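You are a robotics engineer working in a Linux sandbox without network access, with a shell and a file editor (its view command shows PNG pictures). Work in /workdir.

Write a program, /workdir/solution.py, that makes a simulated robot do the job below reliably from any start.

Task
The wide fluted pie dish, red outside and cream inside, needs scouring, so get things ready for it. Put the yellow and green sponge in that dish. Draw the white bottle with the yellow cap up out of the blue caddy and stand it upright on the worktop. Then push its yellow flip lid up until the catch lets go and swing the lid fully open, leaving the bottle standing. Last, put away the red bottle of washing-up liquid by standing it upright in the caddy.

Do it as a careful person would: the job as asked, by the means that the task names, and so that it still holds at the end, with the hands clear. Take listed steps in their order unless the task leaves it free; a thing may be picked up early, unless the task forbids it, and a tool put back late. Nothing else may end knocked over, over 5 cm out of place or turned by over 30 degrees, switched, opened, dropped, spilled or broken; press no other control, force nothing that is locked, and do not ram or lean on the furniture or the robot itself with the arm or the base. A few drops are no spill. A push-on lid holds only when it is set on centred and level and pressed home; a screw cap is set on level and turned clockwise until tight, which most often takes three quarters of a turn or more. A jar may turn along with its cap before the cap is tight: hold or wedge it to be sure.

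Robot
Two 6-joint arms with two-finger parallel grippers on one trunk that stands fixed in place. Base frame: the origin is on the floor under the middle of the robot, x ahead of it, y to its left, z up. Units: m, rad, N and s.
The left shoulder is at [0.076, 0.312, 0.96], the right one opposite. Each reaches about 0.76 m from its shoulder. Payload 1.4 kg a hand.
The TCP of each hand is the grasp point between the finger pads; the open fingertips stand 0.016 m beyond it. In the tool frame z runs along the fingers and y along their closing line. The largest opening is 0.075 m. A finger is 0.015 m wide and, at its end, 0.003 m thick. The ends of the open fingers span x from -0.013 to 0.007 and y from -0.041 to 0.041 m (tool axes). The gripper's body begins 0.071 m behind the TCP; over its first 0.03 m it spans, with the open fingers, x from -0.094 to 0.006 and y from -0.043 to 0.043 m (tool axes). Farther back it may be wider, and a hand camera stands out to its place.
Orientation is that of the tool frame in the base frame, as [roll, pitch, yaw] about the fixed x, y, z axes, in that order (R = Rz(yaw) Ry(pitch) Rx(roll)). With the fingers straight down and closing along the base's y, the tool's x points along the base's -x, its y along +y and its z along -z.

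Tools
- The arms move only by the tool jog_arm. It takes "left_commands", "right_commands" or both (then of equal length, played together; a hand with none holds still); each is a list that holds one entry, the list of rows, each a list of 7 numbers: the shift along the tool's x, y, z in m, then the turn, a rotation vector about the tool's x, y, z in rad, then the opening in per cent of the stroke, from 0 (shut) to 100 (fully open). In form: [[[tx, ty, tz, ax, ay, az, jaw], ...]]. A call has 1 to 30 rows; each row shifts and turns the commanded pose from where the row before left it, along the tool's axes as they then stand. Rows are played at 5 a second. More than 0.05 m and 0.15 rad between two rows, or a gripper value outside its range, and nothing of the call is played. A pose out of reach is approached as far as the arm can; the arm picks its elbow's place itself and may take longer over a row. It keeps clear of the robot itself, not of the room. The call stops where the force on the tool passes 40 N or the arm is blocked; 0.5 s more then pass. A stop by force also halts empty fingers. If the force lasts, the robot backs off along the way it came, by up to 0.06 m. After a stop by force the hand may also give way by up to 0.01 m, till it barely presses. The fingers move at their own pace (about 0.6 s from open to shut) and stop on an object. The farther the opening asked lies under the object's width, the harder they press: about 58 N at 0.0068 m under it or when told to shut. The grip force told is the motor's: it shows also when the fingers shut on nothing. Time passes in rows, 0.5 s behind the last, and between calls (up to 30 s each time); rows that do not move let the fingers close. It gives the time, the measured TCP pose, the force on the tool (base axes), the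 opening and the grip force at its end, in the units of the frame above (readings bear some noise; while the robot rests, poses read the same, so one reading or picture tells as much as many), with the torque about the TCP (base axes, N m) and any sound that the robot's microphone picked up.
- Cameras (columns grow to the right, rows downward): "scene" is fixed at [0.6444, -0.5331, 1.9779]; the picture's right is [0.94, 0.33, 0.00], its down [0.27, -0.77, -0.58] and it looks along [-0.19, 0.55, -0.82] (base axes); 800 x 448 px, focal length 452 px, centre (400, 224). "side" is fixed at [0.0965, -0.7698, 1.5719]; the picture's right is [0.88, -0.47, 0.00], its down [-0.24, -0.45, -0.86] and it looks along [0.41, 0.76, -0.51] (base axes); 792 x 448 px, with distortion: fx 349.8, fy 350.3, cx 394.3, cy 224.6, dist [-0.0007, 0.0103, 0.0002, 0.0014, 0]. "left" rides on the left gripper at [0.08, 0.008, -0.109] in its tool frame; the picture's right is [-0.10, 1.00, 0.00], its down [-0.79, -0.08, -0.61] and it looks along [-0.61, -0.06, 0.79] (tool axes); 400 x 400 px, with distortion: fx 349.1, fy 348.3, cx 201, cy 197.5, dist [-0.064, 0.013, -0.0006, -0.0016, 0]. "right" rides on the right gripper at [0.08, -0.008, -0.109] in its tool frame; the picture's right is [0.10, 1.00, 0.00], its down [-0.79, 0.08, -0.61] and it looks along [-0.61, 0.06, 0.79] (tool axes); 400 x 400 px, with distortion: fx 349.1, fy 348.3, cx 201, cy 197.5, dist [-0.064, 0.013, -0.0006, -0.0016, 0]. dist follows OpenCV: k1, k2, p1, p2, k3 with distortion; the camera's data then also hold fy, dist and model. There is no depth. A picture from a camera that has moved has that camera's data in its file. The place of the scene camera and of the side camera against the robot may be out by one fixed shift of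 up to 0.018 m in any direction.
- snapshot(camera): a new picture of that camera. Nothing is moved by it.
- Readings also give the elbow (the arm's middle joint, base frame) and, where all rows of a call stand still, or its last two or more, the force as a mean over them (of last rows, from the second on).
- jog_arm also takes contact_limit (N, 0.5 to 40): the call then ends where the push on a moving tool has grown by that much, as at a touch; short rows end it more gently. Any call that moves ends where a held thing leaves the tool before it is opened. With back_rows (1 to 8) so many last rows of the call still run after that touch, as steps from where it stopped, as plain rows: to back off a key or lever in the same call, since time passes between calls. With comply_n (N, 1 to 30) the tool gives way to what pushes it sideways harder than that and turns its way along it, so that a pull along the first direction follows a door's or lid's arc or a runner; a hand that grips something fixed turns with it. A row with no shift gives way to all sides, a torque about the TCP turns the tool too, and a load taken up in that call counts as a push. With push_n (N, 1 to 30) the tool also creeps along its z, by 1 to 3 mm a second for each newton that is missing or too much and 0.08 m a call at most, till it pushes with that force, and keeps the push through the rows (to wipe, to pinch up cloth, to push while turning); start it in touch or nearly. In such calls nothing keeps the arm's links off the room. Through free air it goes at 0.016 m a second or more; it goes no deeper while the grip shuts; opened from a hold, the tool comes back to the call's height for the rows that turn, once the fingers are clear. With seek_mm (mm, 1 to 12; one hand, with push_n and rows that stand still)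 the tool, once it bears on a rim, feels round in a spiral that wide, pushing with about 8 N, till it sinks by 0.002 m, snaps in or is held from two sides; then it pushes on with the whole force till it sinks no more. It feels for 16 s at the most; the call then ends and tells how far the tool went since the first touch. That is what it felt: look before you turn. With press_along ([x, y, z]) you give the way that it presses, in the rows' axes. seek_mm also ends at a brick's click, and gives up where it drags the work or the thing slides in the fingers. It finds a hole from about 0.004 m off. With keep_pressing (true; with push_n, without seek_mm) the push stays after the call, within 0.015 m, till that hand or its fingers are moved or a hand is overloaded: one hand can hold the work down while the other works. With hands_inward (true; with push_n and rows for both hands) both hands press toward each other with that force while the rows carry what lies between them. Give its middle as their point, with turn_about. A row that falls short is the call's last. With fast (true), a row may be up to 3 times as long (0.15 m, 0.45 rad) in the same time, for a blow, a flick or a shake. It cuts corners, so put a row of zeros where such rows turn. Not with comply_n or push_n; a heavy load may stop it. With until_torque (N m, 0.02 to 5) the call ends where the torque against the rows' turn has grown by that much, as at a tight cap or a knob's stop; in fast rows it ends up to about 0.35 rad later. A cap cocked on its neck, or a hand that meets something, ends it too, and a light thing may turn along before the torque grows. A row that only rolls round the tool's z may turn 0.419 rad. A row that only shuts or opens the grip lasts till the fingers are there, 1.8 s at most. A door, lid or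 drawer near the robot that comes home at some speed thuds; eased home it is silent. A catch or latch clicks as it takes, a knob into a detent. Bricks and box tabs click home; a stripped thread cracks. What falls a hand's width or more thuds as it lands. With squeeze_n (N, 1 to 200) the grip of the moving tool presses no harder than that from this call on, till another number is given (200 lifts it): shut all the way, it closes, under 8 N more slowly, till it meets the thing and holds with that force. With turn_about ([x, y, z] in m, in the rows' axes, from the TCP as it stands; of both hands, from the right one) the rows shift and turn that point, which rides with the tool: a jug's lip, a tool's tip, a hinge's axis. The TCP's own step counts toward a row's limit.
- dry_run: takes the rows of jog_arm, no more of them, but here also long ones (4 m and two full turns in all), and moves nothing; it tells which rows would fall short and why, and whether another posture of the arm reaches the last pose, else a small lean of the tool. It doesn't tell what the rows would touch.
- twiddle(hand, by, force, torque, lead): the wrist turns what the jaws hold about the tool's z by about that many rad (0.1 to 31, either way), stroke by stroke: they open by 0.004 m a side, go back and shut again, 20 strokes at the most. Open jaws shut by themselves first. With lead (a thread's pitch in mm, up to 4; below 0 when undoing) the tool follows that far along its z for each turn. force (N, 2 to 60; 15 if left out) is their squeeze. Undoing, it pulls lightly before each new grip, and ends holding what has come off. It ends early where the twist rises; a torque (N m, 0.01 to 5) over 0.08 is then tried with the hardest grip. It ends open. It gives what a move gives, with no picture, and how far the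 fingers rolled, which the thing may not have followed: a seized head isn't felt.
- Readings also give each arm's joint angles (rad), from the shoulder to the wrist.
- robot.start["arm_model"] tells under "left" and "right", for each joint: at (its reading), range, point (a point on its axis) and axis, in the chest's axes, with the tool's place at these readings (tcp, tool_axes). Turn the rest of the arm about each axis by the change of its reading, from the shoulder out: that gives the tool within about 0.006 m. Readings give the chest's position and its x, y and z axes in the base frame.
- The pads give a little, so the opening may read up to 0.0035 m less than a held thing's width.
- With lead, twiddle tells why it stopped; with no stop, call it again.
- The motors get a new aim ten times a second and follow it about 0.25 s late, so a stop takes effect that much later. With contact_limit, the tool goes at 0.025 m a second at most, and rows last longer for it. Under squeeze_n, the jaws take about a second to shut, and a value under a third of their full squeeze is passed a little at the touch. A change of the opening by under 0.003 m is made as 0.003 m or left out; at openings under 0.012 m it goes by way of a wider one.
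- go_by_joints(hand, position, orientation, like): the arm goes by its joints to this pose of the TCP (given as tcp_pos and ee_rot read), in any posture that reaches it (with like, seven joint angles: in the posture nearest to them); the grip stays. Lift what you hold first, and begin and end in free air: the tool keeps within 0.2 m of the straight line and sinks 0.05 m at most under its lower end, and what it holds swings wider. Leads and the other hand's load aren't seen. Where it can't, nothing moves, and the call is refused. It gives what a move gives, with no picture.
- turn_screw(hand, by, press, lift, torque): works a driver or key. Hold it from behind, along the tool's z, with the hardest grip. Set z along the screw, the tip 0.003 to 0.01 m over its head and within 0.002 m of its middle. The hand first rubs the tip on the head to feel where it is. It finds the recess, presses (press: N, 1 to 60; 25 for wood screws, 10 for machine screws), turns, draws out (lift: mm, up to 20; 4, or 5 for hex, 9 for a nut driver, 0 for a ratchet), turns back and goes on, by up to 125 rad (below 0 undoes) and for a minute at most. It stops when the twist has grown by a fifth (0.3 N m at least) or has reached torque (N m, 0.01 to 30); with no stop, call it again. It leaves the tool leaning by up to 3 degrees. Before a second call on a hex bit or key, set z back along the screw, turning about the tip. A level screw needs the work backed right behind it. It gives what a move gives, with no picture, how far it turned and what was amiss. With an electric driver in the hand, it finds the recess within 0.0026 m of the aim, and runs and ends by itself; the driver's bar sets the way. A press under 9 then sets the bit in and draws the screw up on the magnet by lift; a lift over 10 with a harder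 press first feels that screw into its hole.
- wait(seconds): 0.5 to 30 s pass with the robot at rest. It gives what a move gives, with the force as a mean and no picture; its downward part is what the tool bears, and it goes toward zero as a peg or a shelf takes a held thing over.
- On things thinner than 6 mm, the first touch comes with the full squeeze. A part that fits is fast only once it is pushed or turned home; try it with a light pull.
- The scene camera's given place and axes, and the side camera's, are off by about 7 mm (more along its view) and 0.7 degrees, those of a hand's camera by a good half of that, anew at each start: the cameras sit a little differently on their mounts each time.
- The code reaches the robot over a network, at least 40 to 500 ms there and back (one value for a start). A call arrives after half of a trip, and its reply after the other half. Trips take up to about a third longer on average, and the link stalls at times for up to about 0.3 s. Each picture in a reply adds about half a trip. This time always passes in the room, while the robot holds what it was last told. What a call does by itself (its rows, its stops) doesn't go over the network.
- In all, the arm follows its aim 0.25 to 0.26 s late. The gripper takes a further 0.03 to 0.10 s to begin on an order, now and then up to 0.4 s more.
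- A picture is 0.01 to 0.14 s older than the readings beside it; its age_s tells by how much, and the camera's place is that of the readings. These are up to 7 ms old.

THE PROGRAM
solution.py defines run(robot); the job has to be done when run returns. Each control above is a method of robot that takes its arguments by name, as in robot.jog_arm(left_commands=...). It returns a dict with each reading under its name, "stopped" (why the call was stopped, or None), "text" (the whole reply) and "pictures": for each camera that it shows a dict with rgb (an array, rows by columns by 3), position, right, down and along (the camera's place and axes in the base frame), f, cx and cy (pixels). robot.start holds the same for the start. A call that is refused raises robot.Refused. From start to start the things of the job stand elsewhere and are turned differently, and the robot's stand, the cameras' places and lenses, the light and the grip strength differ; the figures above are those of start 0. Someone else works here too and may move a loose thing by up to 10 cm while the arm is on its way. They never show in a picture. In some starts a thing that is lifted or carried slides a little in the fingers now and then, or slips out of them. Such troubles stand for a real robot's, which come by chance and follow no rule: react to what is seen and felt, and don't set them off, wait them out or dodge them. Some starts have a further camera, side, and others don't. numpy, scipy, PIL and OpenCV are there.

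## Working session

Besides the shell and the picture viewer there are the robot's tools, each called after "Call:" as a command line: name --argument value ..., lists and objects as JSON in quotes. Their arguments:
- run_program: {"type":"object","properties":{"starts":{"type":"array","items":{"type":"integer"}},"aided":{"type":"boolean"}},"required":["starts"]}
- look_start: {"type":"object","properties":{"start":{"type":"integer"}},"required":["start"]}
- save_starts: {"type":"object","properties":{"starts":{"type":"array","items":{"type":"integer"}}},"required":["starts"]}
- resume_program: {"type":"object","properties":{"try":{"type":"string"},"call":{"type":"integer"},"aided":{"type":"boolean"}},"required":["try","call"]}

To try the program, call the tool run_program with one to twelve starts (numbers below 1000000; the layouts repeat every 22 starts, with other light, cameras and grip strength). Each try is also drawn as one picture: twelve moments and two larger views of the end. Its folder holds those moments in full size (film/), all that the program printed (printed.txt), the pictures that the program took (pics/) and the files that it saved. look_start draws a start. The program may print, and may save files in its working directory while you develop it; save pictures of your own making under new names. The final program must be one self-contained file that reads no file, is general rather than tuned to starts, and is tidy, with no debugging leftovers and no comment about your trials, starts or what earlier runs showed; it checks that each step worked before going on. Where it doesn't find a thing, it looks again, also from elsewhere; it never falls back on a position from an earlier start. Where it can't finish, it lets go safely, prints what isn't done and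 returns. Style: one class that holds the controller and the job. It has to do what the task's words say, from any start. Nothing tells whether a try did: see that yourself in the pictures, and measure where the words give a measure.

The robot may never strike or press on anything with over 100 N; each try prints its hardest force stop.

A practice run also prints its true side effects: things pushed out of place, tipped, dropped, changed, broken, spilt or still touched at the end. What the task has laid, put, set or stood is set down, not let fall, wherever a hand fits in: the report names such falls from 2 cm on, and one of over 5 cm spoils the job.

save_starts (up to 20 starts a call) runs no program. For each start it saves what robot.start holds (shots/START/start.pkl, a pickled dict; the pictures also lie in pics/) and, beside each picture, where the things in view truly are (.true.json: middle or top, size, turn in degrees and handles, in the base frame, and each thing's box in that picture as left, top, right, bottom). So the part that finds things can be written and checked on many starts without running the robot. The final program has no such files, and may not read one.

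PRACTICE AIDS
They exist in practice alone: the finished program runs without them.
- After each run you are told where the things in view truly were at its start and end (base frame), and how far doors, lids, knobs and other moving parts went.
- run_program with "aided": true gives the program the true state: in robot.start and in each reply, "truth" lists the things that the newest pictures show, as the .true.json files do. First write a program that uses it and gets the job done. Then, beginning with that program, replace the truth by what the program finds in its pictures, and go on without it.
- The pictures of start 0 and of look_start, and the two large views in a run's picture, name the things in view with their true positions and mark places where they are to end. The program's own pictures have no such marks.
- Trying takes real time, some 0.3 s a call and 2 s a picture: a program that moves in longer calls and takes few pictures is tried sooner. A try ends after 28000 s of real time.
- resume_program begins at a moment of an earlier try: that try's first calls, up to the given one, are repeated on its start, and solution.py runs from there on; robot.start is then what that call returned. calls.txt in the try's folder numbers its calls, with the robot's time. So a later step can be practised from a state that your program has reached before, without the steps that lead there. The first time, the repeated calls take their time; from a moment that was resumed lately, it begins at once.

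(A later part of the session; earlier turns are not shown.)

Call:
run_program --starts '[22,23,24,25,26,27,28,29,30,31,32,34]' --aided true

```text
start 22: the program ran to its end; ended at 204 s after 116 calls; force stops 0; side effects: none; picture: runs/035_start22/film.png
truly, at the start (base frame, m): sponge middle [0.463, -0.034, 0.939]; pie dish middle [0.662, -0.099, 0.945], turned -92.0 degrees; cream cleaner middle [0.502, 0.15, 1.03], turned -90.0 degrees; main worktop top [0.74, -0.16, 0.923], turned -90.0 degrees; cream cleaner flip lid middle [0.502, 0.15, 1.137], turned to -0.0 degrees (shut 0.0, open 150.0); washing-up liquid middle [0.459, -0.249, 1.035], turned -48.0 degrees; carry caddy middle [0.561, 0.24, 1.028], turned -90.0 degrees; grey-blue bowl middle [0.511, -0.55, 0.965], turned -90.0 degrees; kitchen scale tare button middle [0.65, -0.595, 0.942], slid to -0.0 (shut 0.0, open 0.002)
truly, at the end (base frame, m): sponge middle [0.668, -0.104, 0.946]; pie dish middle [0.662, -0.099, 0.945], turned -92.0 degrees; cream cleaner middle [0.453, -0.061, 1.026], turned -49.0 degrees; main worktop top [0.74, -0.16, 0.923], turned -90.0 degrees; cream cleaner flip lid middle [0.483, -0.035, 1.137], turned to 150.0 degrees (shut 0.0, open 150.0); washing-up liquid middle [0.493, 0.253, 1.039], turned -30.0 degrees; carry caddy middle [0.561, 0.24, 1.028], turned -90.0 degrees; grey-blue bowl middle [0.511, -0.55, 0.965], turned -90.0 degrees
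truly, parts that move: cream cleaner flip lid turns from 0 (shut) to 150 (open) degrees: -0 at the start, -0 to 150 on the way, 150 at the end; kitchen scale tare button slides from 0 (shut) to 2 (open) mm: -0 at the start, -0 to -0 on the way, -0 at the end; cutlery drawer slides from 0 (shut) to 420 (open) mm: 0 at the start, 0 to 0 on the way, 0 at the end; oven function knob turns from 0 (shut) to 315 (open) degrees: 135 at the start, 135 to 135 on the way, 135 at the end; front lid clip turns from 0 (shut) to 90 (open) degrees: 0 at the start, 0 to 0 on the way, 0 at the end; right lid clip turns from 0 (shut) to 90 (open) degrees: 0 at the start, 0 to 0 on the way, 0 at the end; left lid clip turns from 0 (shut) to 90 (open) degrees: 0 at the start, 0 to 0 on the way, 0 at the end; back lid clip turns from 0 (shut) to 90 (open) degrees: 0 at the start, 0 to 0 on the way, 0 at the end
Next: put the sponge in the dish
Next: stand the white bottle on the worktop
Next: open the flip lid
Next: stand the red bottle in the caddy
The job is done.

start 23: the program ran to its end; ended at 233 s after 115 calls; force stops 0; side effects: none; picture: runs/035_start23/film.png
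truly, at the start (base frame, m): sponge middle [0.412, -0.03, 0.939]; pie dish middle [0.653, -0.165, 0.945], turned -88.0 degrees; cream cleaner middle [0.541, 0.198, 1.03], turned -90.0 degrees; main worktop top [0.74, -0.06, 0.923], turned -90.0 degrees; cream cleaner flip lid middle [0.541, 0.198, 1.137], turned to -0.0 degrees (shut 0.0, open 150.0); washing-up liquid middle [0.421, -0.188, 1.035], turned -99.0 degrees; carry caddy middle [0.6, 0.288, 1.028], turned -90.0 degrees; grey-blue bowl middle [0.55, -0.502, 0.965], turned -90.0 degrees; cutlery drawer middle [0.575, 0.499, 0.718], slid to 0.0 (shut 0.0, open 0.42)
truly, at the end (base frame, m): sponge middle [0.662, -0.183, 0.946]; pie dish middle [0.653, -0.165, 0.945], turned -88.0 degrees; cream cleaner middle [0.431, 0.01, 1.026], turned -63.0 degrees; main worktop top [0.74, -0.06, 0.923], turned -90.0 degrees; cream cleaner flip lid middle [0.466, 0.028, 1.137], turned to 150.0 degrees (shut 0.0, open 150.0); washing-up liquid middle [0.532, 0.284, 1.039], turned -74.0 degrees; carry caddy middle [0.6, 0.288, 1.028], turned -90.0 degrees; grey-blue bowl middle [0.55, -0.502, 0.965], turned -90.0 degrees
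truly, parts that move: cream cleaner flip lid turns from 0 (shut) to 150 (open) degrees: -0 at the start, -0 to 150 on the way, 150 at the end; cutlery drawer slides from 0 (shut) to 420 (open) mm: 0 at the start, 0 to 0 on the way, 0 at the end; front lid clip turns from 0 (shut) to 90 (open) degrees: 0 at the start, 0 to 0 on the way, 0 at the end; right lid clip turns from 0 (shut) to 90 (open) degrees: 0 at the start, 0 to 0 on the way, 0 at the end; kitchen scale tare button slides from 0 (shut) to 2 (open) mm: -0 at the start, -0 to -0 on the way, -0 at the end; left lid clip turns from 0 (shut) to 90 (open) degrees: 0 at the start, 0 to 0 on the way, 0 at the end; back lid clip turns from 0 (shut) to 90 (open) degrees: 0 at the start, 0 to 0 on the way, 0 at the end
Next: put the sponge in the dish
Next: stand the white bottle on the worktop
Next: open the flip lid
Next: stand the red bottle in the caddy
The job is done.

start 24: the program ran to its end; ended at 265 s after 141 calls; force stops 0; side effects: none; picture: runs/035_start24/film.png
truly, at the start (base frame, m): sponge middle [0.43, -0.088, 0.939]; pie dish middle [0.673, -0.19, 0.945], turned -123.0 degrees; cream cleaner middle [0.541, 0.098, 1.03], turned -90.0 degrees; main worktop top [0.74, -0.16, 0.923], turned -90.0 degrees; cream cleaner flip lid middle [0.541, 0.098, 1.137], turned to -0.0 degrees (shut 0.0, open 150.0); washing-up liquid middle [0.418, -0.248, 1.035], turned -22.0 degrees; carry caddy middle [0.6, 0.188, 1.028], turned -90.0 degrees; cutlery drawer middle [0.575, 0.399, 0.718], slid to 0.0 (shut 0.0, open 0.42); grey-blue bowl middle [0.55, -0.602, 0.965], turned -90.0 degrees
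truly, at the end (base frame, m): sponge middle [0.654, -0.178, 0.946]; pie dish middle [0.673, -0.19, 0.945], turned -123.0 degrees; cream cleaner middle [0.428, -0.116, 1.026], turned -66.0 degrees; main worktop top [0.74, -0.16, 0.923], turned -90.0 degrees; cream cleaner flip lid middle [0.464, -0.1, 1.137], turned to 150.0 degrees (shut 0.0, open 150.0); washing-up liquid middle [0.536, 0.138, 1.039], turned 33.0 degrees; carry caddy middle [0.6, 0.188, 1.028], turned -90.0 degrees
truly, parts that move: cream cleaner flip lid turns from 0 (shut) to 150 (open) degrees: -0 at the start, -0 to 150 on the way, 150 at the end; cutlery drawer slides from 0 (shut) to 420 (open) mm: 0 at the start, 0 to 0 on the way, 0 at the end; front lid clip turns from 0 (shut) to 90 (open) degrees: 0 at the start, 0 to 0 on the way, 0 at the end; right lid clip turns from 0 (shut) to 90 (open) degrees: 0 at the start, 0 to 0 on the way, 0 at the end; left lid clip turns from 0 (shut) to 90 (open) degrees: 0 at the start, 0 to 0 on the way, 0 at the end; back lid clip turns from 0 (shut) to 90 (open) degrees: 0 at the start, 0 to 0 on the way, 0 at the end
Next: put the sponge in the dish
Next: put the sponge in the dish
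Next: stand the white bottle on the worktop
Next: open the flip lid
[112] look_for red bottle
Next: stand the red bottle in the caddy
The job is done.

start 25: the program ran to its end; ended at 243 s after 144 calls; force stops 0; side effects: none; picture: runs/035_start25/film.png
truly, at the start (base frame, m): sponge middle [0.437, -0.038, 0.939]; pie dish middle [0.704, -0.153, 0.945], turned -156.0 degrees; cream cleaner middle [0.541, 0.226, 1.03], turned -90.0 degrees; main worktop top [0.74, -0.06, 0.923], turned -90.0 degrees; cream cleaner flip lid middle [0.541, 0.226, 1.137], turned to -0.0 degrees (shut 0.0, open 150.0); washing-up liquid middle [0.405, -0.201, 1.035], turned 142.0 degrees; carry caddy middle [0.6, 0.316, 1.028], turned -90.0 degrees; grey-blue bowl middle [0.55, -0.474, 0.965], turned -90.0 degrees; cutlery drawer middle [0.575, 0.499, 0.718], slid to 0.0 (shut 0.0, open 0.42)
truly, at the end (base frame, m): sponge middle [0.699, -0.162, 0.946]; pie dish middle [0.704, -0.153, 0.945], turned -156.0 degrees; cream cleaner middle [0.434, -0.101, 1.026], turned -78.0 degrees; main worktop top [0.74, -0.06, 0.923], turned -90.0 degrees; cream cleaner flip lid middle [0.473, -0.093, 1.137], turned to 150.0 degrees (shut 0.0, open 150.0); washing-up liquid middle [0.541, 0.328, 1.039], turned 145.0 degrees; carry caddy middle [0.6, 0.316, 1.028], turned -90.0 degrees; grey-blue bowl middle [0.55, -0.474, 0.965], turned -90.0 degrees
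truly, parts that move: cream cleaner flip lid turns from 0 (shut) to 150 (open) degrees: -0 at the start, -0 to 150 on the way, 150 at the end; cutlery drawer slides from 0 (shut) to 420 (open) mm: 0 at the start, 0 to 0 on the way, 0 at the end; front lid clip turns from 0 (shut) to 90 (open) degrees: 0 at the start, 0 to 0 on the way, 0 at the end; left lid clip turns from 0 (shut) to 90 (open) degrees: 0 at the start, 0 to 0 on the way, 0 at the end; right lid clip turns from 0 (shut) to 90 (open) degrees: 0 at the start, 0 to 0 on the way, 0 at the end; back lid clip turns from 0 (shut) to 90 (open) degrees: 0 at the start, 0 to 0 on the way, 0 at the end
Next: put the sponge in the dish
Next: put the sponge in the dish
Next: stand the white bottle on the worktop
Next: open the flip lid
Next: stand the red bottle in the caddy
The job is done.

start 26: the program ran to its end; ended at 282 s after 147 calls; force stops 0; side effects: none; picture: runs/035_start26/film.png
truly, at the start (base frame, m): sponge middle [0.447, 0.02, 0.939]; pie dish middle [0.672, -0.093, 0.945], turned -162.0 degrees; cream cleaner middle [0.493, 0.2, 1.03], turned -90.0 degrees; main worktop top [0.74, -0.11, 0.923], turned -90.0 degrees; cream cleaner flip lid middle [0.493, 0.2, 1.137], turned to -0.0 degrees (shut 0.0, open 150.0); washing-up liquid middle [0.417, -0.193, 1.035], turned -167.0 degrees; carry caddy middle [0.552, 0.29, 1.028], turned -90.0 degrees; grey-blue bowl middle [0.502, -0.5, 0.965], turned -90.0 degrees; kitchen scale tare button middle [0.641, -0.545, 0.942], slid to -0.0 (shut 0.0, open 0.002)
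truly, at the end (base frame, m): sponge middle [0.656, -0.082, 0.946]; pie dish middle [0.672, -0.093, 0.945], turned -162.0 degrees; cream cleaner middle [0.448, -0.105, 1.026], turned -73.0 degrees; main worktop top [0.74, -0.11, 0.923], turned -90.0 degrees; cream cleaner flip lid middle [0.485, -0.093, 1.137], turned to 150.0 degrees (shut 0.0, open 150.0); washing-up liquid middle [0.49, 0.181, 1.039], turned -116.0 degrees; carry caddy middle [0.552, 0.29, 1.028], turned -90.0 degrees; grey-blue bowl middle [0.502, -0.5, 0.965], turned -90.0 degrees
truly, parts that move: cream cleaner flip lid turns from 0 (shut) to 150 (open) degrees: -0 at the start, -0 to 150 on the way, 150 at the end; kitchen scale tare button slides from 0 (shut) to 2 (open) mm: -0 at the start, -0 to -0 on the way, -0 at the end; cutlery drawer slides from 0 (shut) to 420 (open) mm: 0 at the start, 0 to 0 on the way, 0 at the end; front lid clip turns from 0 (shut) to 90 (open) degrees: 0 at the start, 0 to 0 on the way, 0 at the end; right lid clip turns from 0 (shut) to 90 (open) degrees: 0 at the start, 0 to 0 on the way, 0 at the end; left lid clip turns from 0 (shut) to 90 (open) degrees: 0 at the start, 0 to 0 on the way, 0 at the end; back lid clip turns from 0 (shut) to 90 (open) degrees: 0 at the start, 0 to 0 on the way, 0 at the end
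Next: put the sponge in the dish
Next: put the sponge in the dish
Next: stand the white bottle on the worktop
Next: open the flip lid
Next: stand the red bottle in the caddy
The job is done.

start 27: the program ran to its end; ended at 329 s after 161 calls; force stops 0; side effects: none; picture: runs/035_start27/film.png
truly, at the start (base frame, m): sponge middle [0.414, -0.078, 0.939]; pie dish middle [0.684, -0.297, 0.945], turned 107.0 degrees; cream cleaner middle [0.541, 0.134, 1.03], turned -90.0 degrees; main worktop top [0.74, -0.16, 0.923], turned -90.0 degrees; cream cleaner flip lid middle [0.541, 0.134, 1.137], turned to -0.0 degrees (shut 0.0, open 150.0); washing-up liquid middle [0.429, -0.289, 1.035], turned 172.0 degrees; carry caddy middle [0.6, 0.224, 1.028], turned -90.0 degrees; grey-blue bowl middle [0.55, -0.566, 0.965], turned -90.0 degrees; cutlery drawer middle [0.575, 0.399, 0.718], slid to 0.0 (shut 0.0, open 0.42)
truly, at the end (base frame, m): sponge middle [0.699, -0.292, 0.946]; pie dish middle [0.684, -0.297, 0.945], turned 107.0 degrees; cream cleaner middle [0.437, -0.085, 1.026], turned -92.0 degrees; main worktop top [0.74, -0.16, 0.923], turned -90.0 degrees; cream cleaner flip lid middle [0.477, -0.087, 1.137], turned to 150.0 degrees (shut 0.0, open 150.0); washing-up liquid middle [0.532, 0.237, 1.039], turned -78.0 degrees; carry caddy middle [0.6, 0.224, 1.028], turned -90.0 degrees; grey-blue bowl middle [0.55, -0.566, 0.965], turned -90.0 degrees
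truly, parts that move: cream cleaner flip lid turns from 0 (shut) to 150 (open) degrees: -0 at the start, -0 to 150 on the way, 150 at the end; cutlery drawer slides from 0 (shut) to 420 (open) mm: 0 at the start, 0 to 0 on the way, 0 at the end; front lid clip turns from 0 (shut) to 90 (open) degrees: 0 at the start, 0 to 0 on the way, 0 at the end; left lid clip turns from 0 (shut) to 90 (open) degrees: 0 at the start, 0 to 0 on the way, 0 at the end; right lid clip turns from 0 (shut) to 90 (open) degrees: 0 at the start, 0 to 0 on the way, 0 at the end; back lid clip turns from 0 (shut) to 90 (open) degrees: 0 at the start, 0 to 0 on the way, 0 at the end
Next: put the sponge in the dish
Next: put the sponge in the dish
Next: stand the white bottle on the worktop
Next: open the flip lid
Next: stand the red bottle in the caddy
Trouble: the left hand has missed the red bottle
Next: stand the red bottle in the caddy
The job is done.

start 28: the program ran to its end; ended at 289 s after 154 calls; force stops 0; side effects: none; picture: runs/035_start28/film.png
truly, at the start (base frame, m): sponge middle [0.411, -0.125, 0.939]; pie dish middle [0.742, -0.341, 0.945], turned -94.0 degrees; cream cleaner middle [0.541, 0.103, 1.03], turned -90.0 degrees; main worktop top [0.74, -0.16, 0.923], turned -90.0 degrees; cream cleaner flip lid middle [0.541, 0.103, 1.137], turned to -0.0 degrees (shut 0.0, open 150.0); washing-up liquid middle [0.508, -0.249, 1.035], turned 34.0 degrees; carry caddy middle [0.6, 0.193, 1.028], turned -90.0 degrees; cutlery drawer middle [0.575, 0.399, 0.718], slid to 0.0 (shut 0.0, open 0.42); grey-blue bowl middle [0.55, -0.597, 0.965], turned -90.0 degrees
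truly, at the end (base frame, m): sponge middle [0.74, -0.334, 0.946]; pie dish middle [0.742, -0.341, 0.945], turned -95.0 degrees; cream cleaner middle [0.426, -0.082, 1.026], turned -59.0 degrees; main worktop top [0.74, -0.16, 0.923], turned -90.0 degrees; cream cleaner flip lid middle [0.459, -0.061, 1.137], turned to 150.0 degrees (shut 0.0, open 150.0); washing-up liquid middle [0.52, 0.141, 1.039], turned 75.0 degrees; carry caddy middle [0.6, 0.193, 1.028], turned -90.0 degrees
truly, parts that move: cream cleaner flip lid turns from 0 (shut) to 150 (open) degrees: -0 at the start, -0 to 150 on the way, 150 at the end; cutlery drawer slides from 0 (shut) to 420 (open) mm: 0 at the start, 0 to 0 on the way, 0 at the end; right lid clip turns from 0 (shut) to 90 (open) degrees: 0 at the start, 0 to 0 on the way, 0 at the end; front lid clip turns from 0 (shut) to 90 (open) degrees: 0 at the start, 0 to 0 on the way, 0 at the end; back lid clip turns from 0 (shut) to 90 (open) degrees: 0 at the start, 0 to 0 on the way, 0 at the end
Next: put the sponge in the dish
Next: stand the white bottle on the worktop
  !!stopped 38 stopped (left hand): the held thing left the tool; the commanded pose is now the measured one
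Trouble: the left arm stopped: stopped (left hand): the held thing left the tool; the commanded pose is now the measured one
Next: stand the white bottle on the worktop
  !!stopped 57 stopped (left hand): the held thing left the tool; the commanded pose is now the measured one
Trouble: the left arm stopped: stopped (left hand): the held thing left the tool; the commanded pose is now the measured one
Next: stand the white bottle on the worktop
Next: open the flip lid
Next: stand the red bottle in the caddy
The job is done.

start 29: the program ran to its end; ended at 392 s after 224 calls; force stops 0; side effects: none; picture: runs/035_start29/film.png
truly, at the start (base frame, m): sponge middle [0.408, 0.067, 0.939]; pie dish middle [0.705, -0.071, 0.945], turned 6.0 degrees; cream cleaner middle [0.541, 0.201, 1.03], turned -90.0 degrees; main worktop top [0.74, -0.06, 0.923], turned -90.0 degrees; cream cleaner flip lid middle [0.541, 0.201, 1.137], turned to -0.0 degrees (shut 0.0, open 150.0); washing-up liquid middle [0.512, -0.247, 1.035], turned 93.0 degrees; carry caddy middle [0.6, 0.291, 1.028], turned -90.0 degrees; grey-blue bowl middle [0.55, -0.499, 0.965], turned -90.0 degrees; cutlery drawer middle [0.575, 0.499, 0.718], slid to 0.0 (shut 0.0, open 0.42)
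truly, at the end (base frame, m): sponge middle [0.692, -0.073, 0.946]; pie dish middle [0.705, -0.071, 0.945], turned 6.0 degrees; cream cleaner middle [0.433, -0.123, 1.026], turned -78.0 degrees; main worktop top [0.74, -0.06, 0.923], turned -90.0 degrees; cream cleaner flip lid middle [0.472, -0.115, 1.137], turned to 150.0 degrees (shut 0.0, open 150.0); washing-up liquid middle [0.539, 0.302, 1.039], turned 78.0 degrees; carry caddy middle [0.6, 0.291, 1.028], turned -90.0 degrees; grey-blue bowl middle [0.55, -0.499, 0.965], turned -90.0 degrees
truly, parts that move: cream cleaner flip lid turns from 0 (shut) to 150 (open) degrees: -0 at the start, -0 to 150 on the way, 150 at the end; cutlery drawer slides from 0 (shut) to 420 (open) mm: 0 at the start, 0 to 0 on the way, 0 at the end; front lid clip turns from 0 (shut) to 90 (open) degrees: 0 at the start, 0 to 0 on the way, 0 at the end; right lid clip turns from 0 (shut) to 90 (open) degrees: 0 at the start, 0 to 0 on the way, 0 at the end; left lid clip turns from 0 (shut) to 90 (open) degrees: 0 at the start, 0 to 0 on the way, 0 at the end; back lid clip turns from 0 (shut) to 90 (open) degrees: 0 at the start, 0 to 0 on the way, 0 at the end; kitchen scale tare button slides from 0 (shut) to 2 (open) mm: -0 at the start, -0 to -0 on the way, -0 at the end
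Next: put the sponge in the dish
Next: stand the white bottle on the worktop
Next: open the flip lid
Next: stand the red bottle in the caddy
Trouble: there is no room to set the red bottle down
Trouble: there is no room to set the red bottle down
Next: stand the red bottle in the caddy
  !!stopped 128 stopped (right hand): the held thing left the tool; the commanded pose is now the measured one
Trouble: the right arm stopped: stopped (right hand): the held thing left the tool; the commanded pose is now the measured one
Next: stand the red bottle in the caddy
Trouble: there is no room to set the red bottle down
Trouble: there is no room to set the red bottle down
Next: stand the red bottle in the caddy
Next: stand the red bottle in the caddy
The job is done.

start 30: the program ran to its end; ended at 699 s after 224 calls; force stops 0; side effects: none; picture: runs/035_start30/film.png
truly, at the start (base frame, m): sponge middle [0.438, -0.108, 0.939]; pie dish middle [0.666, -0.339, 0.945], turned -97.0 degrees; cream cleaner middle [0.541, 0.075, 1.03], turned -90.0 degrees; main worktop top [0.74, -0.21, 0.923], turned -90.0 degrees; cream cleaner flip lid middle [0.541, 0.075, 1.137], turned to -0.0 degrees (shut 0.0, open 150.0); washing-up liquid middle [0.427, -0.231, 1.035], turned 68.0 degrees; carry caddy middle [0.6, 0.165, 1.028], turned -90.0 degrees; cutlery drawer middle [0.575, 0.349, 0.718], slid to 0.0 (shut 0.0, open 0.42); grey-blue bowl middle [0.55, -0.625, 0.965], turned -90.0 degrees
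truly, at the end (base frame, m): sponge middle [0.669, -0.335, 0.946]; pie dish middle [0.666, -0.339, 0.945], turned -97.0 degrees; cream cleaner middle [0.435, -0.159, 1.026], turned -69.0 degrees; main worktop top [0.74, -0.21, 0.923], turned -90.0 degrees; cream cleaner flip lid middle [0.472, -0.144, 1.137], turned to 150.0 degrees (shut 0.0, open 150.0); washing-up liquid middle [0.595, -0.115, 1.035], turned 38.0 degrees; carry caddy middle [0.6, 0.165, 1.028], turned -90.0 degrees
truly, parts that move: cream cleaner flip lid turns from 0 (shut) to 150 (open) degrees: -0 at the start, -0 to 150 on the way, 150 at the end; cutlery drawer slides from 0 (shut) to 420 (open) mm: 0 at the start, 0 to 0 on the way, 0 at the end; front lid clip turns from 0 (shut) to 90 (open) degrees: 0 at the start, 0 to 0 on the way, 0 at the end; right lid clip turns from 0 (shut) to 90 (open) degrees: 0 at the start, 0 to 0 on the way, 0 at the end; left lid clip turns from 0 (shut) to 90 (open) degrees: 0 at the start, 0 to 0 on the way, 0 at the end; back lid clip turns from 0 (shut) to 90 (open) degrees: 0 at the start, 0 to 0 on the way, 0 at the end
Next: put the sponge in the dish
Next: stand the white bottle on the worktop
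  !!stopped 38 stopped (right hand): the held thing left the tool; the commanded pose is now the measured one
Trouble: the right arm stopped: stopped (right hand): the held thing left the tool; the commanded pose is now the measured one
Next: stand the white bottle on the worktop
  !!stopped 57 stopped (right hand): the held thing left the tool; the commanded pose is now the measured one
Trouble: the right arm stopped: stopped (right hand): the held thing left the tool; the commanded pose is now the measured one
Next: stand the white bottle on the worktop
Trouble: the right camera does not show the red bottle where it should be
[77] look_for red bottle
Next: stand the red bottle up again
  [84] MOVED washing-up liquid (12,3,1) 1
Trouble: the right camera does not show the red bottle where it should be
[93] look_for red bottle
Next: stand the white bottle on the worktop
Trouble: something has been moved
Next: stand the white bottle on the worktop
[129] look_for sponge
Next: stand the white bottle on the worktop
[160] look_for sponge
Next: open the flip lid
Next: stand the red bottle in the caddy
Trouble: the right camera does not show the red bottle where it should be
[206] look_for red bottle
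Trouble: the red bottle is nowhere to be seen
too many troubles

start 31: the program ran to its end; ended at 225 s after 120 calls; force stops 0; side effects: none; picture: runs/035_start31/film.png
truly, at the start (base frame, m): sponge middle [0.432, -0.074, 0.939]; pie dish middle [0.669, -0.247, 0.945], turned 93.0 degrees; cream cleaner middle [0.489, 0.15, 1.03], turned -90.0 degrees; main worktop top [0.74, -0.16, 0.923], turned -90.0 degrees; cream cleaner flip lid middle [0.489, 0.15, 1.137], turned to -0.0 degrees (shut 0.0, open 150.0); washing-up liquid middle [0.471, -0.319, 1.035], turned 81.0 degrees; carry caddy middle [0.548, 0.24, 1.028], turned -90.0 degrees; grey-blue bowl middle [0.498, -0.55, 0.965], turned -90.0 degrees; left crockery cupboard door middle [0.409, -0.176, 0.462], turned to 0.0 degrees (shut 0.0, open 100.0)
truly, at the end (base frame, m): sponge middle [0.653, -0.238, 0.946]; pie dish middle [0.669, -0.247, 0.945], turned 92.0 degrees; cream cleaner middle [0.459, -0.109, 1.026], turned -54.0 degrees; main worktop top [0.74, -0.16, 0.923], turned -90.0 degrees; cream cleaner flip lid middle [0.491, -0.085, 1.137], turned to 150.0 degrees (shut 0.0, open 150.0); washing-up liquid middle [0.472, 0.165, 1.039], turned 103.0 degrees; carry caddy middle [0.548, 0.24, 1.028], turned -90.0 degrees; grey-blue bowl middle [0.498, -0.55, 0.965], turned -90.0 degrees
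truly, parts that move: cream cleaner flip lid turns from 0 (shut) to 150 (open) degrees: -0 at the start, -0 to 150 on the way, 150 at the end; left crockery cupboard door turns from 0 (shut) to 100 (open) degrees: 0 at the start, 0 to 0 on the way, 0 at the end; cutlery drawer slides from 0 (shut) to 420 (open) mm: 0 at the start, 0 to 0 on the way, 0 at the end; front lid clip turns from 0 (shut) to 90 (open) degrees: 0 at the start, 0 to 0 on the way, 0 at the end; right lid clip turns from 0 (shut) to 90 (open) degrees: 0 at the start, 0 to 0 on the way, 0 at the end; left lid clip turns from 0 (shut) to 90 (open) degrees: 0 at the start, 0 to 0 on the way, 0 at the end; back lid clip turns from 0 (shut) to 90 (open) degrees: 0 at the start, 0 to 0 on the way, 0 at the end
Next: put the sponge in the dish
Next: stand the white bottle on the worktop
Next: open the flip lid
Next: stand the red bottle in the caddy
The job is done.

start 32: the program ran to its end; ended at 271 s after 140 calls; force stops 0; side effects: none; picture: runs/035_start32/film.png
truly, at the start (base frame, m): sponge middle [0.479, -0.108, 0.939]; pie dish middle [0.713, -0.224, 0.945], turned 17.0 degrees; cream cleaner middle [0.541, 0.127, 1.03], turned -90.0 degrees; main worktop top [0.74, -0.16, 0.923], turned -90.0 degrees; cream cleaner flip lid middle [0.541, 0.127, 1.137], turned to -0.0 degrees (shut 0.0, open 150.0); washing-up liquid middle [0.432, -0.241, 1.035], turned -61.0 degrees; carry caddy middle [0.6, 0.217, 1.028], turned -90.0 degrees; grey-blue bowl middle [0.55, -0.573, 0.965], turned -90.0 degrees; cutlery drawer middle [0.575, 0.399, 0.718], slid to 0.0 (shut 0.0, open 0.42)
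truly, at the end (base frame, m): sponge middle [0.708, -0.233, 0.946]; pie dish middle [0.713, -0.224, 0.945], turned 17.0 degrees; cream cleaner middle [0.41, -0.191, 1.026], turned -57.0 degrees; main worktop top [0.74, -0.16, 0.923], turned -90.0 degrees; cream cleaner flip lid middle [0.443, -0.169, 1.137], turned to 150.0 degrees (shut 0.0, open 150.0); washing-up liquid middle [0.547, 0.229, 1.039], turned -75.0 degrees; carry caddy middle [0.6, 0.217, 1.028], turned -90.0 degrees; grey-blue bowl middle [0.55, -0.573, 0.965], turned -90.0 degrees
truly, parts that move: cream cleaner flip lid turns from 0 (shut) to 150 (open) degrees: -0 at the start, -0 to 150 on the way, 150 at the end; cutlery drawer slides from 0 (shut) to 420 (open) mm: 0 at the start, 0 to 0 on the way, 0 at the end; front lid clip turns from 0 (shut) to 90 (open) degrees: 0 at the start, 0 to 0 on the way, 0 at the end; right lid clip turns from 0 (shut) to 90 (open) degrees: 0 at the start, 0 to 0 on the way, 0 at the end; left lid clip turns from 0 (shut) to 90 (open) degrees: 0 at the start, 0 to 0 on the way, 0 at the end; back lid clip turns from 0 (shut) to 90 (open) degrees: 0 at the start, 0 to 0 on the way, 0 at the end
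Next: put the sponge in the dish
Next: put the sponge in the dish
Next: stand the white bottle on the worktop
Next: open the flip lid
Next: stand the red bottle in the caddy
The job is done.

start 34: the program ran to its end; ended at 305 s after 138 calls; force stops 0; side effects: none; picture: runs/035_start34/film.png
truly, at the start (base frame, m): sponge middle [0.441, -0.105, 0.939]; pie dish middle [0.652, -0.14, 0.945], turned -174.0 degrees; cream cleaner middle [0.505, 0.15, 1.03], turned -90.0 degrees; main worktop top [0.74, -0.16, 0.923], turned -90.0 degrees; cream cleaner flip lid middle [0.505, 0.15, 1.137], turned to -0.0 degrees (shut 0.0, open 150.0); washing-up liquid middle [0.454, -0.269, 1.035], turned 164.0 degrees; carry caddy middle [0.564, 0.24, 1.028], turned -90.0 degrees; grey-blue bowl middle [0.514, -0.55, 0.965], turned -90.0 degrees
truly, at the end (base frame, m): sponge middle [0.635, -0.15, 0.946]; pie dish middle [0.652, -0.14, 0.945], turned -174.0 degrees; cream cleaner middle [0.456, -0.064, 1.026], turned -54.0 degrees; main worktop top [0.74, -0.16, 0.923], turned -90.0 degrees; cream cleaner flip lid middle [0.488, -0.04, 1.137], turned to 150.0 degrees (shut 0.0, open 150.0); washing-up liquid middle [0.491, 0.136, 1.039], turned 136.0 degrees; carry caddy middle [0.564, 0.24, 1.028], turned -90.0 degrees; grey-blue bowl middle [0.514, -0.55, 0.965], turned -90.0 degrees
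truly, parts that move: cream cleaner flip lid turns from 0 (shut) to 150 (open) degrees: -0 at the start, -0 to 150 on the way, 150 at the end; cutlery drawer slides from 0 (shut) to 420 (open) mm: 0 at the start, 0 to 0 on the way, 0 at the end; front lid clip turns from 0 (shut) to 90 (open) degrees: 0 at the start, 0 to 0 on the way, 0 at the end; right lid clip turns from 0 (shut) to 90 (open) degrees: 0 at the start, 0 to 0 on the way, 0 at the end; left lid clip turns from 0 (shut) to 90 (open) degrees: 0 at the start, 0 to 0 on the way, 0 at the end; back lid clip turns from 0 (shut) to 90 (open) degrees: 0 at the start, 0 to 0 on the way, 0 at the end
[9] look_for sponge
Next: put the sponge in the dish
Next: stand the white bottle on the worktop
Next: open the flip lid
Next: stand the red bottle in the caddy
Trouble: a pose is out of reach of the left arm
Next: stand the red bottle in the caddy
The job is done.
```

```bash
cd /workdir && wc -l src/*.py && for s in 30 29 27 34 24 28; do echo "=== $s"; grep -c . runs/035_start$s/log.txt; grep Trouble runs/035_start$s/log.txt | cut -c1-200; done
```

```text
  106 src/a_geom.py
  134 src/b_shapes.py
  259 src/c_vision.py
  119 src/d_arm.py
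   58 src/e_room.py
   63 src/f_grips.py
  190 src/z1_motion.py
  186 src/z2_look.py
  104 src/z3_plan.py
  255 src/z4_steps.py
 1474 total
=== 30
269
Trouble: the right arm stopped: stopped (right hand): the held thing left the tool; the commanded pose is now the measured one
Trouble: the right arm stopped: stopped (right hand): the held thing left the tool; the commanded pose is now the measured one
Trouble: the right camera does not show the red bottle where it should be
Trouble: the right camera does not show the red bottle where it should be
Trouble: something has been moved
Trouble: the right camera does not show the red bottle where it should be
Trouble: the red bottle is nowhere to be seen
=== 29
290
Trouble: there is no room to set the red bottle down
Trouble: there is no room to set the red bottle down
Trouble: the right arm stopped: stopped (right hand): the held thing left the tool; the commanded pose is now the measured one
Trouble: there is no room to set the red bottle down
Trouble: there is no room to set the red bottle down
=== 27
203
Trouble: the left hand has missed the red bottle
=== 34
162
Trouble: a pose is out of reach of the left arm
=== 24
174
=== 28
181
Trouble: the left arm stopped: stopped (left hand): the held thing left the tool; the commanded pose is now the measured one
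Trouble: the left arm stopped: stopped (left hand): the held thing left the tool; the commanded pose is now the measured one
```

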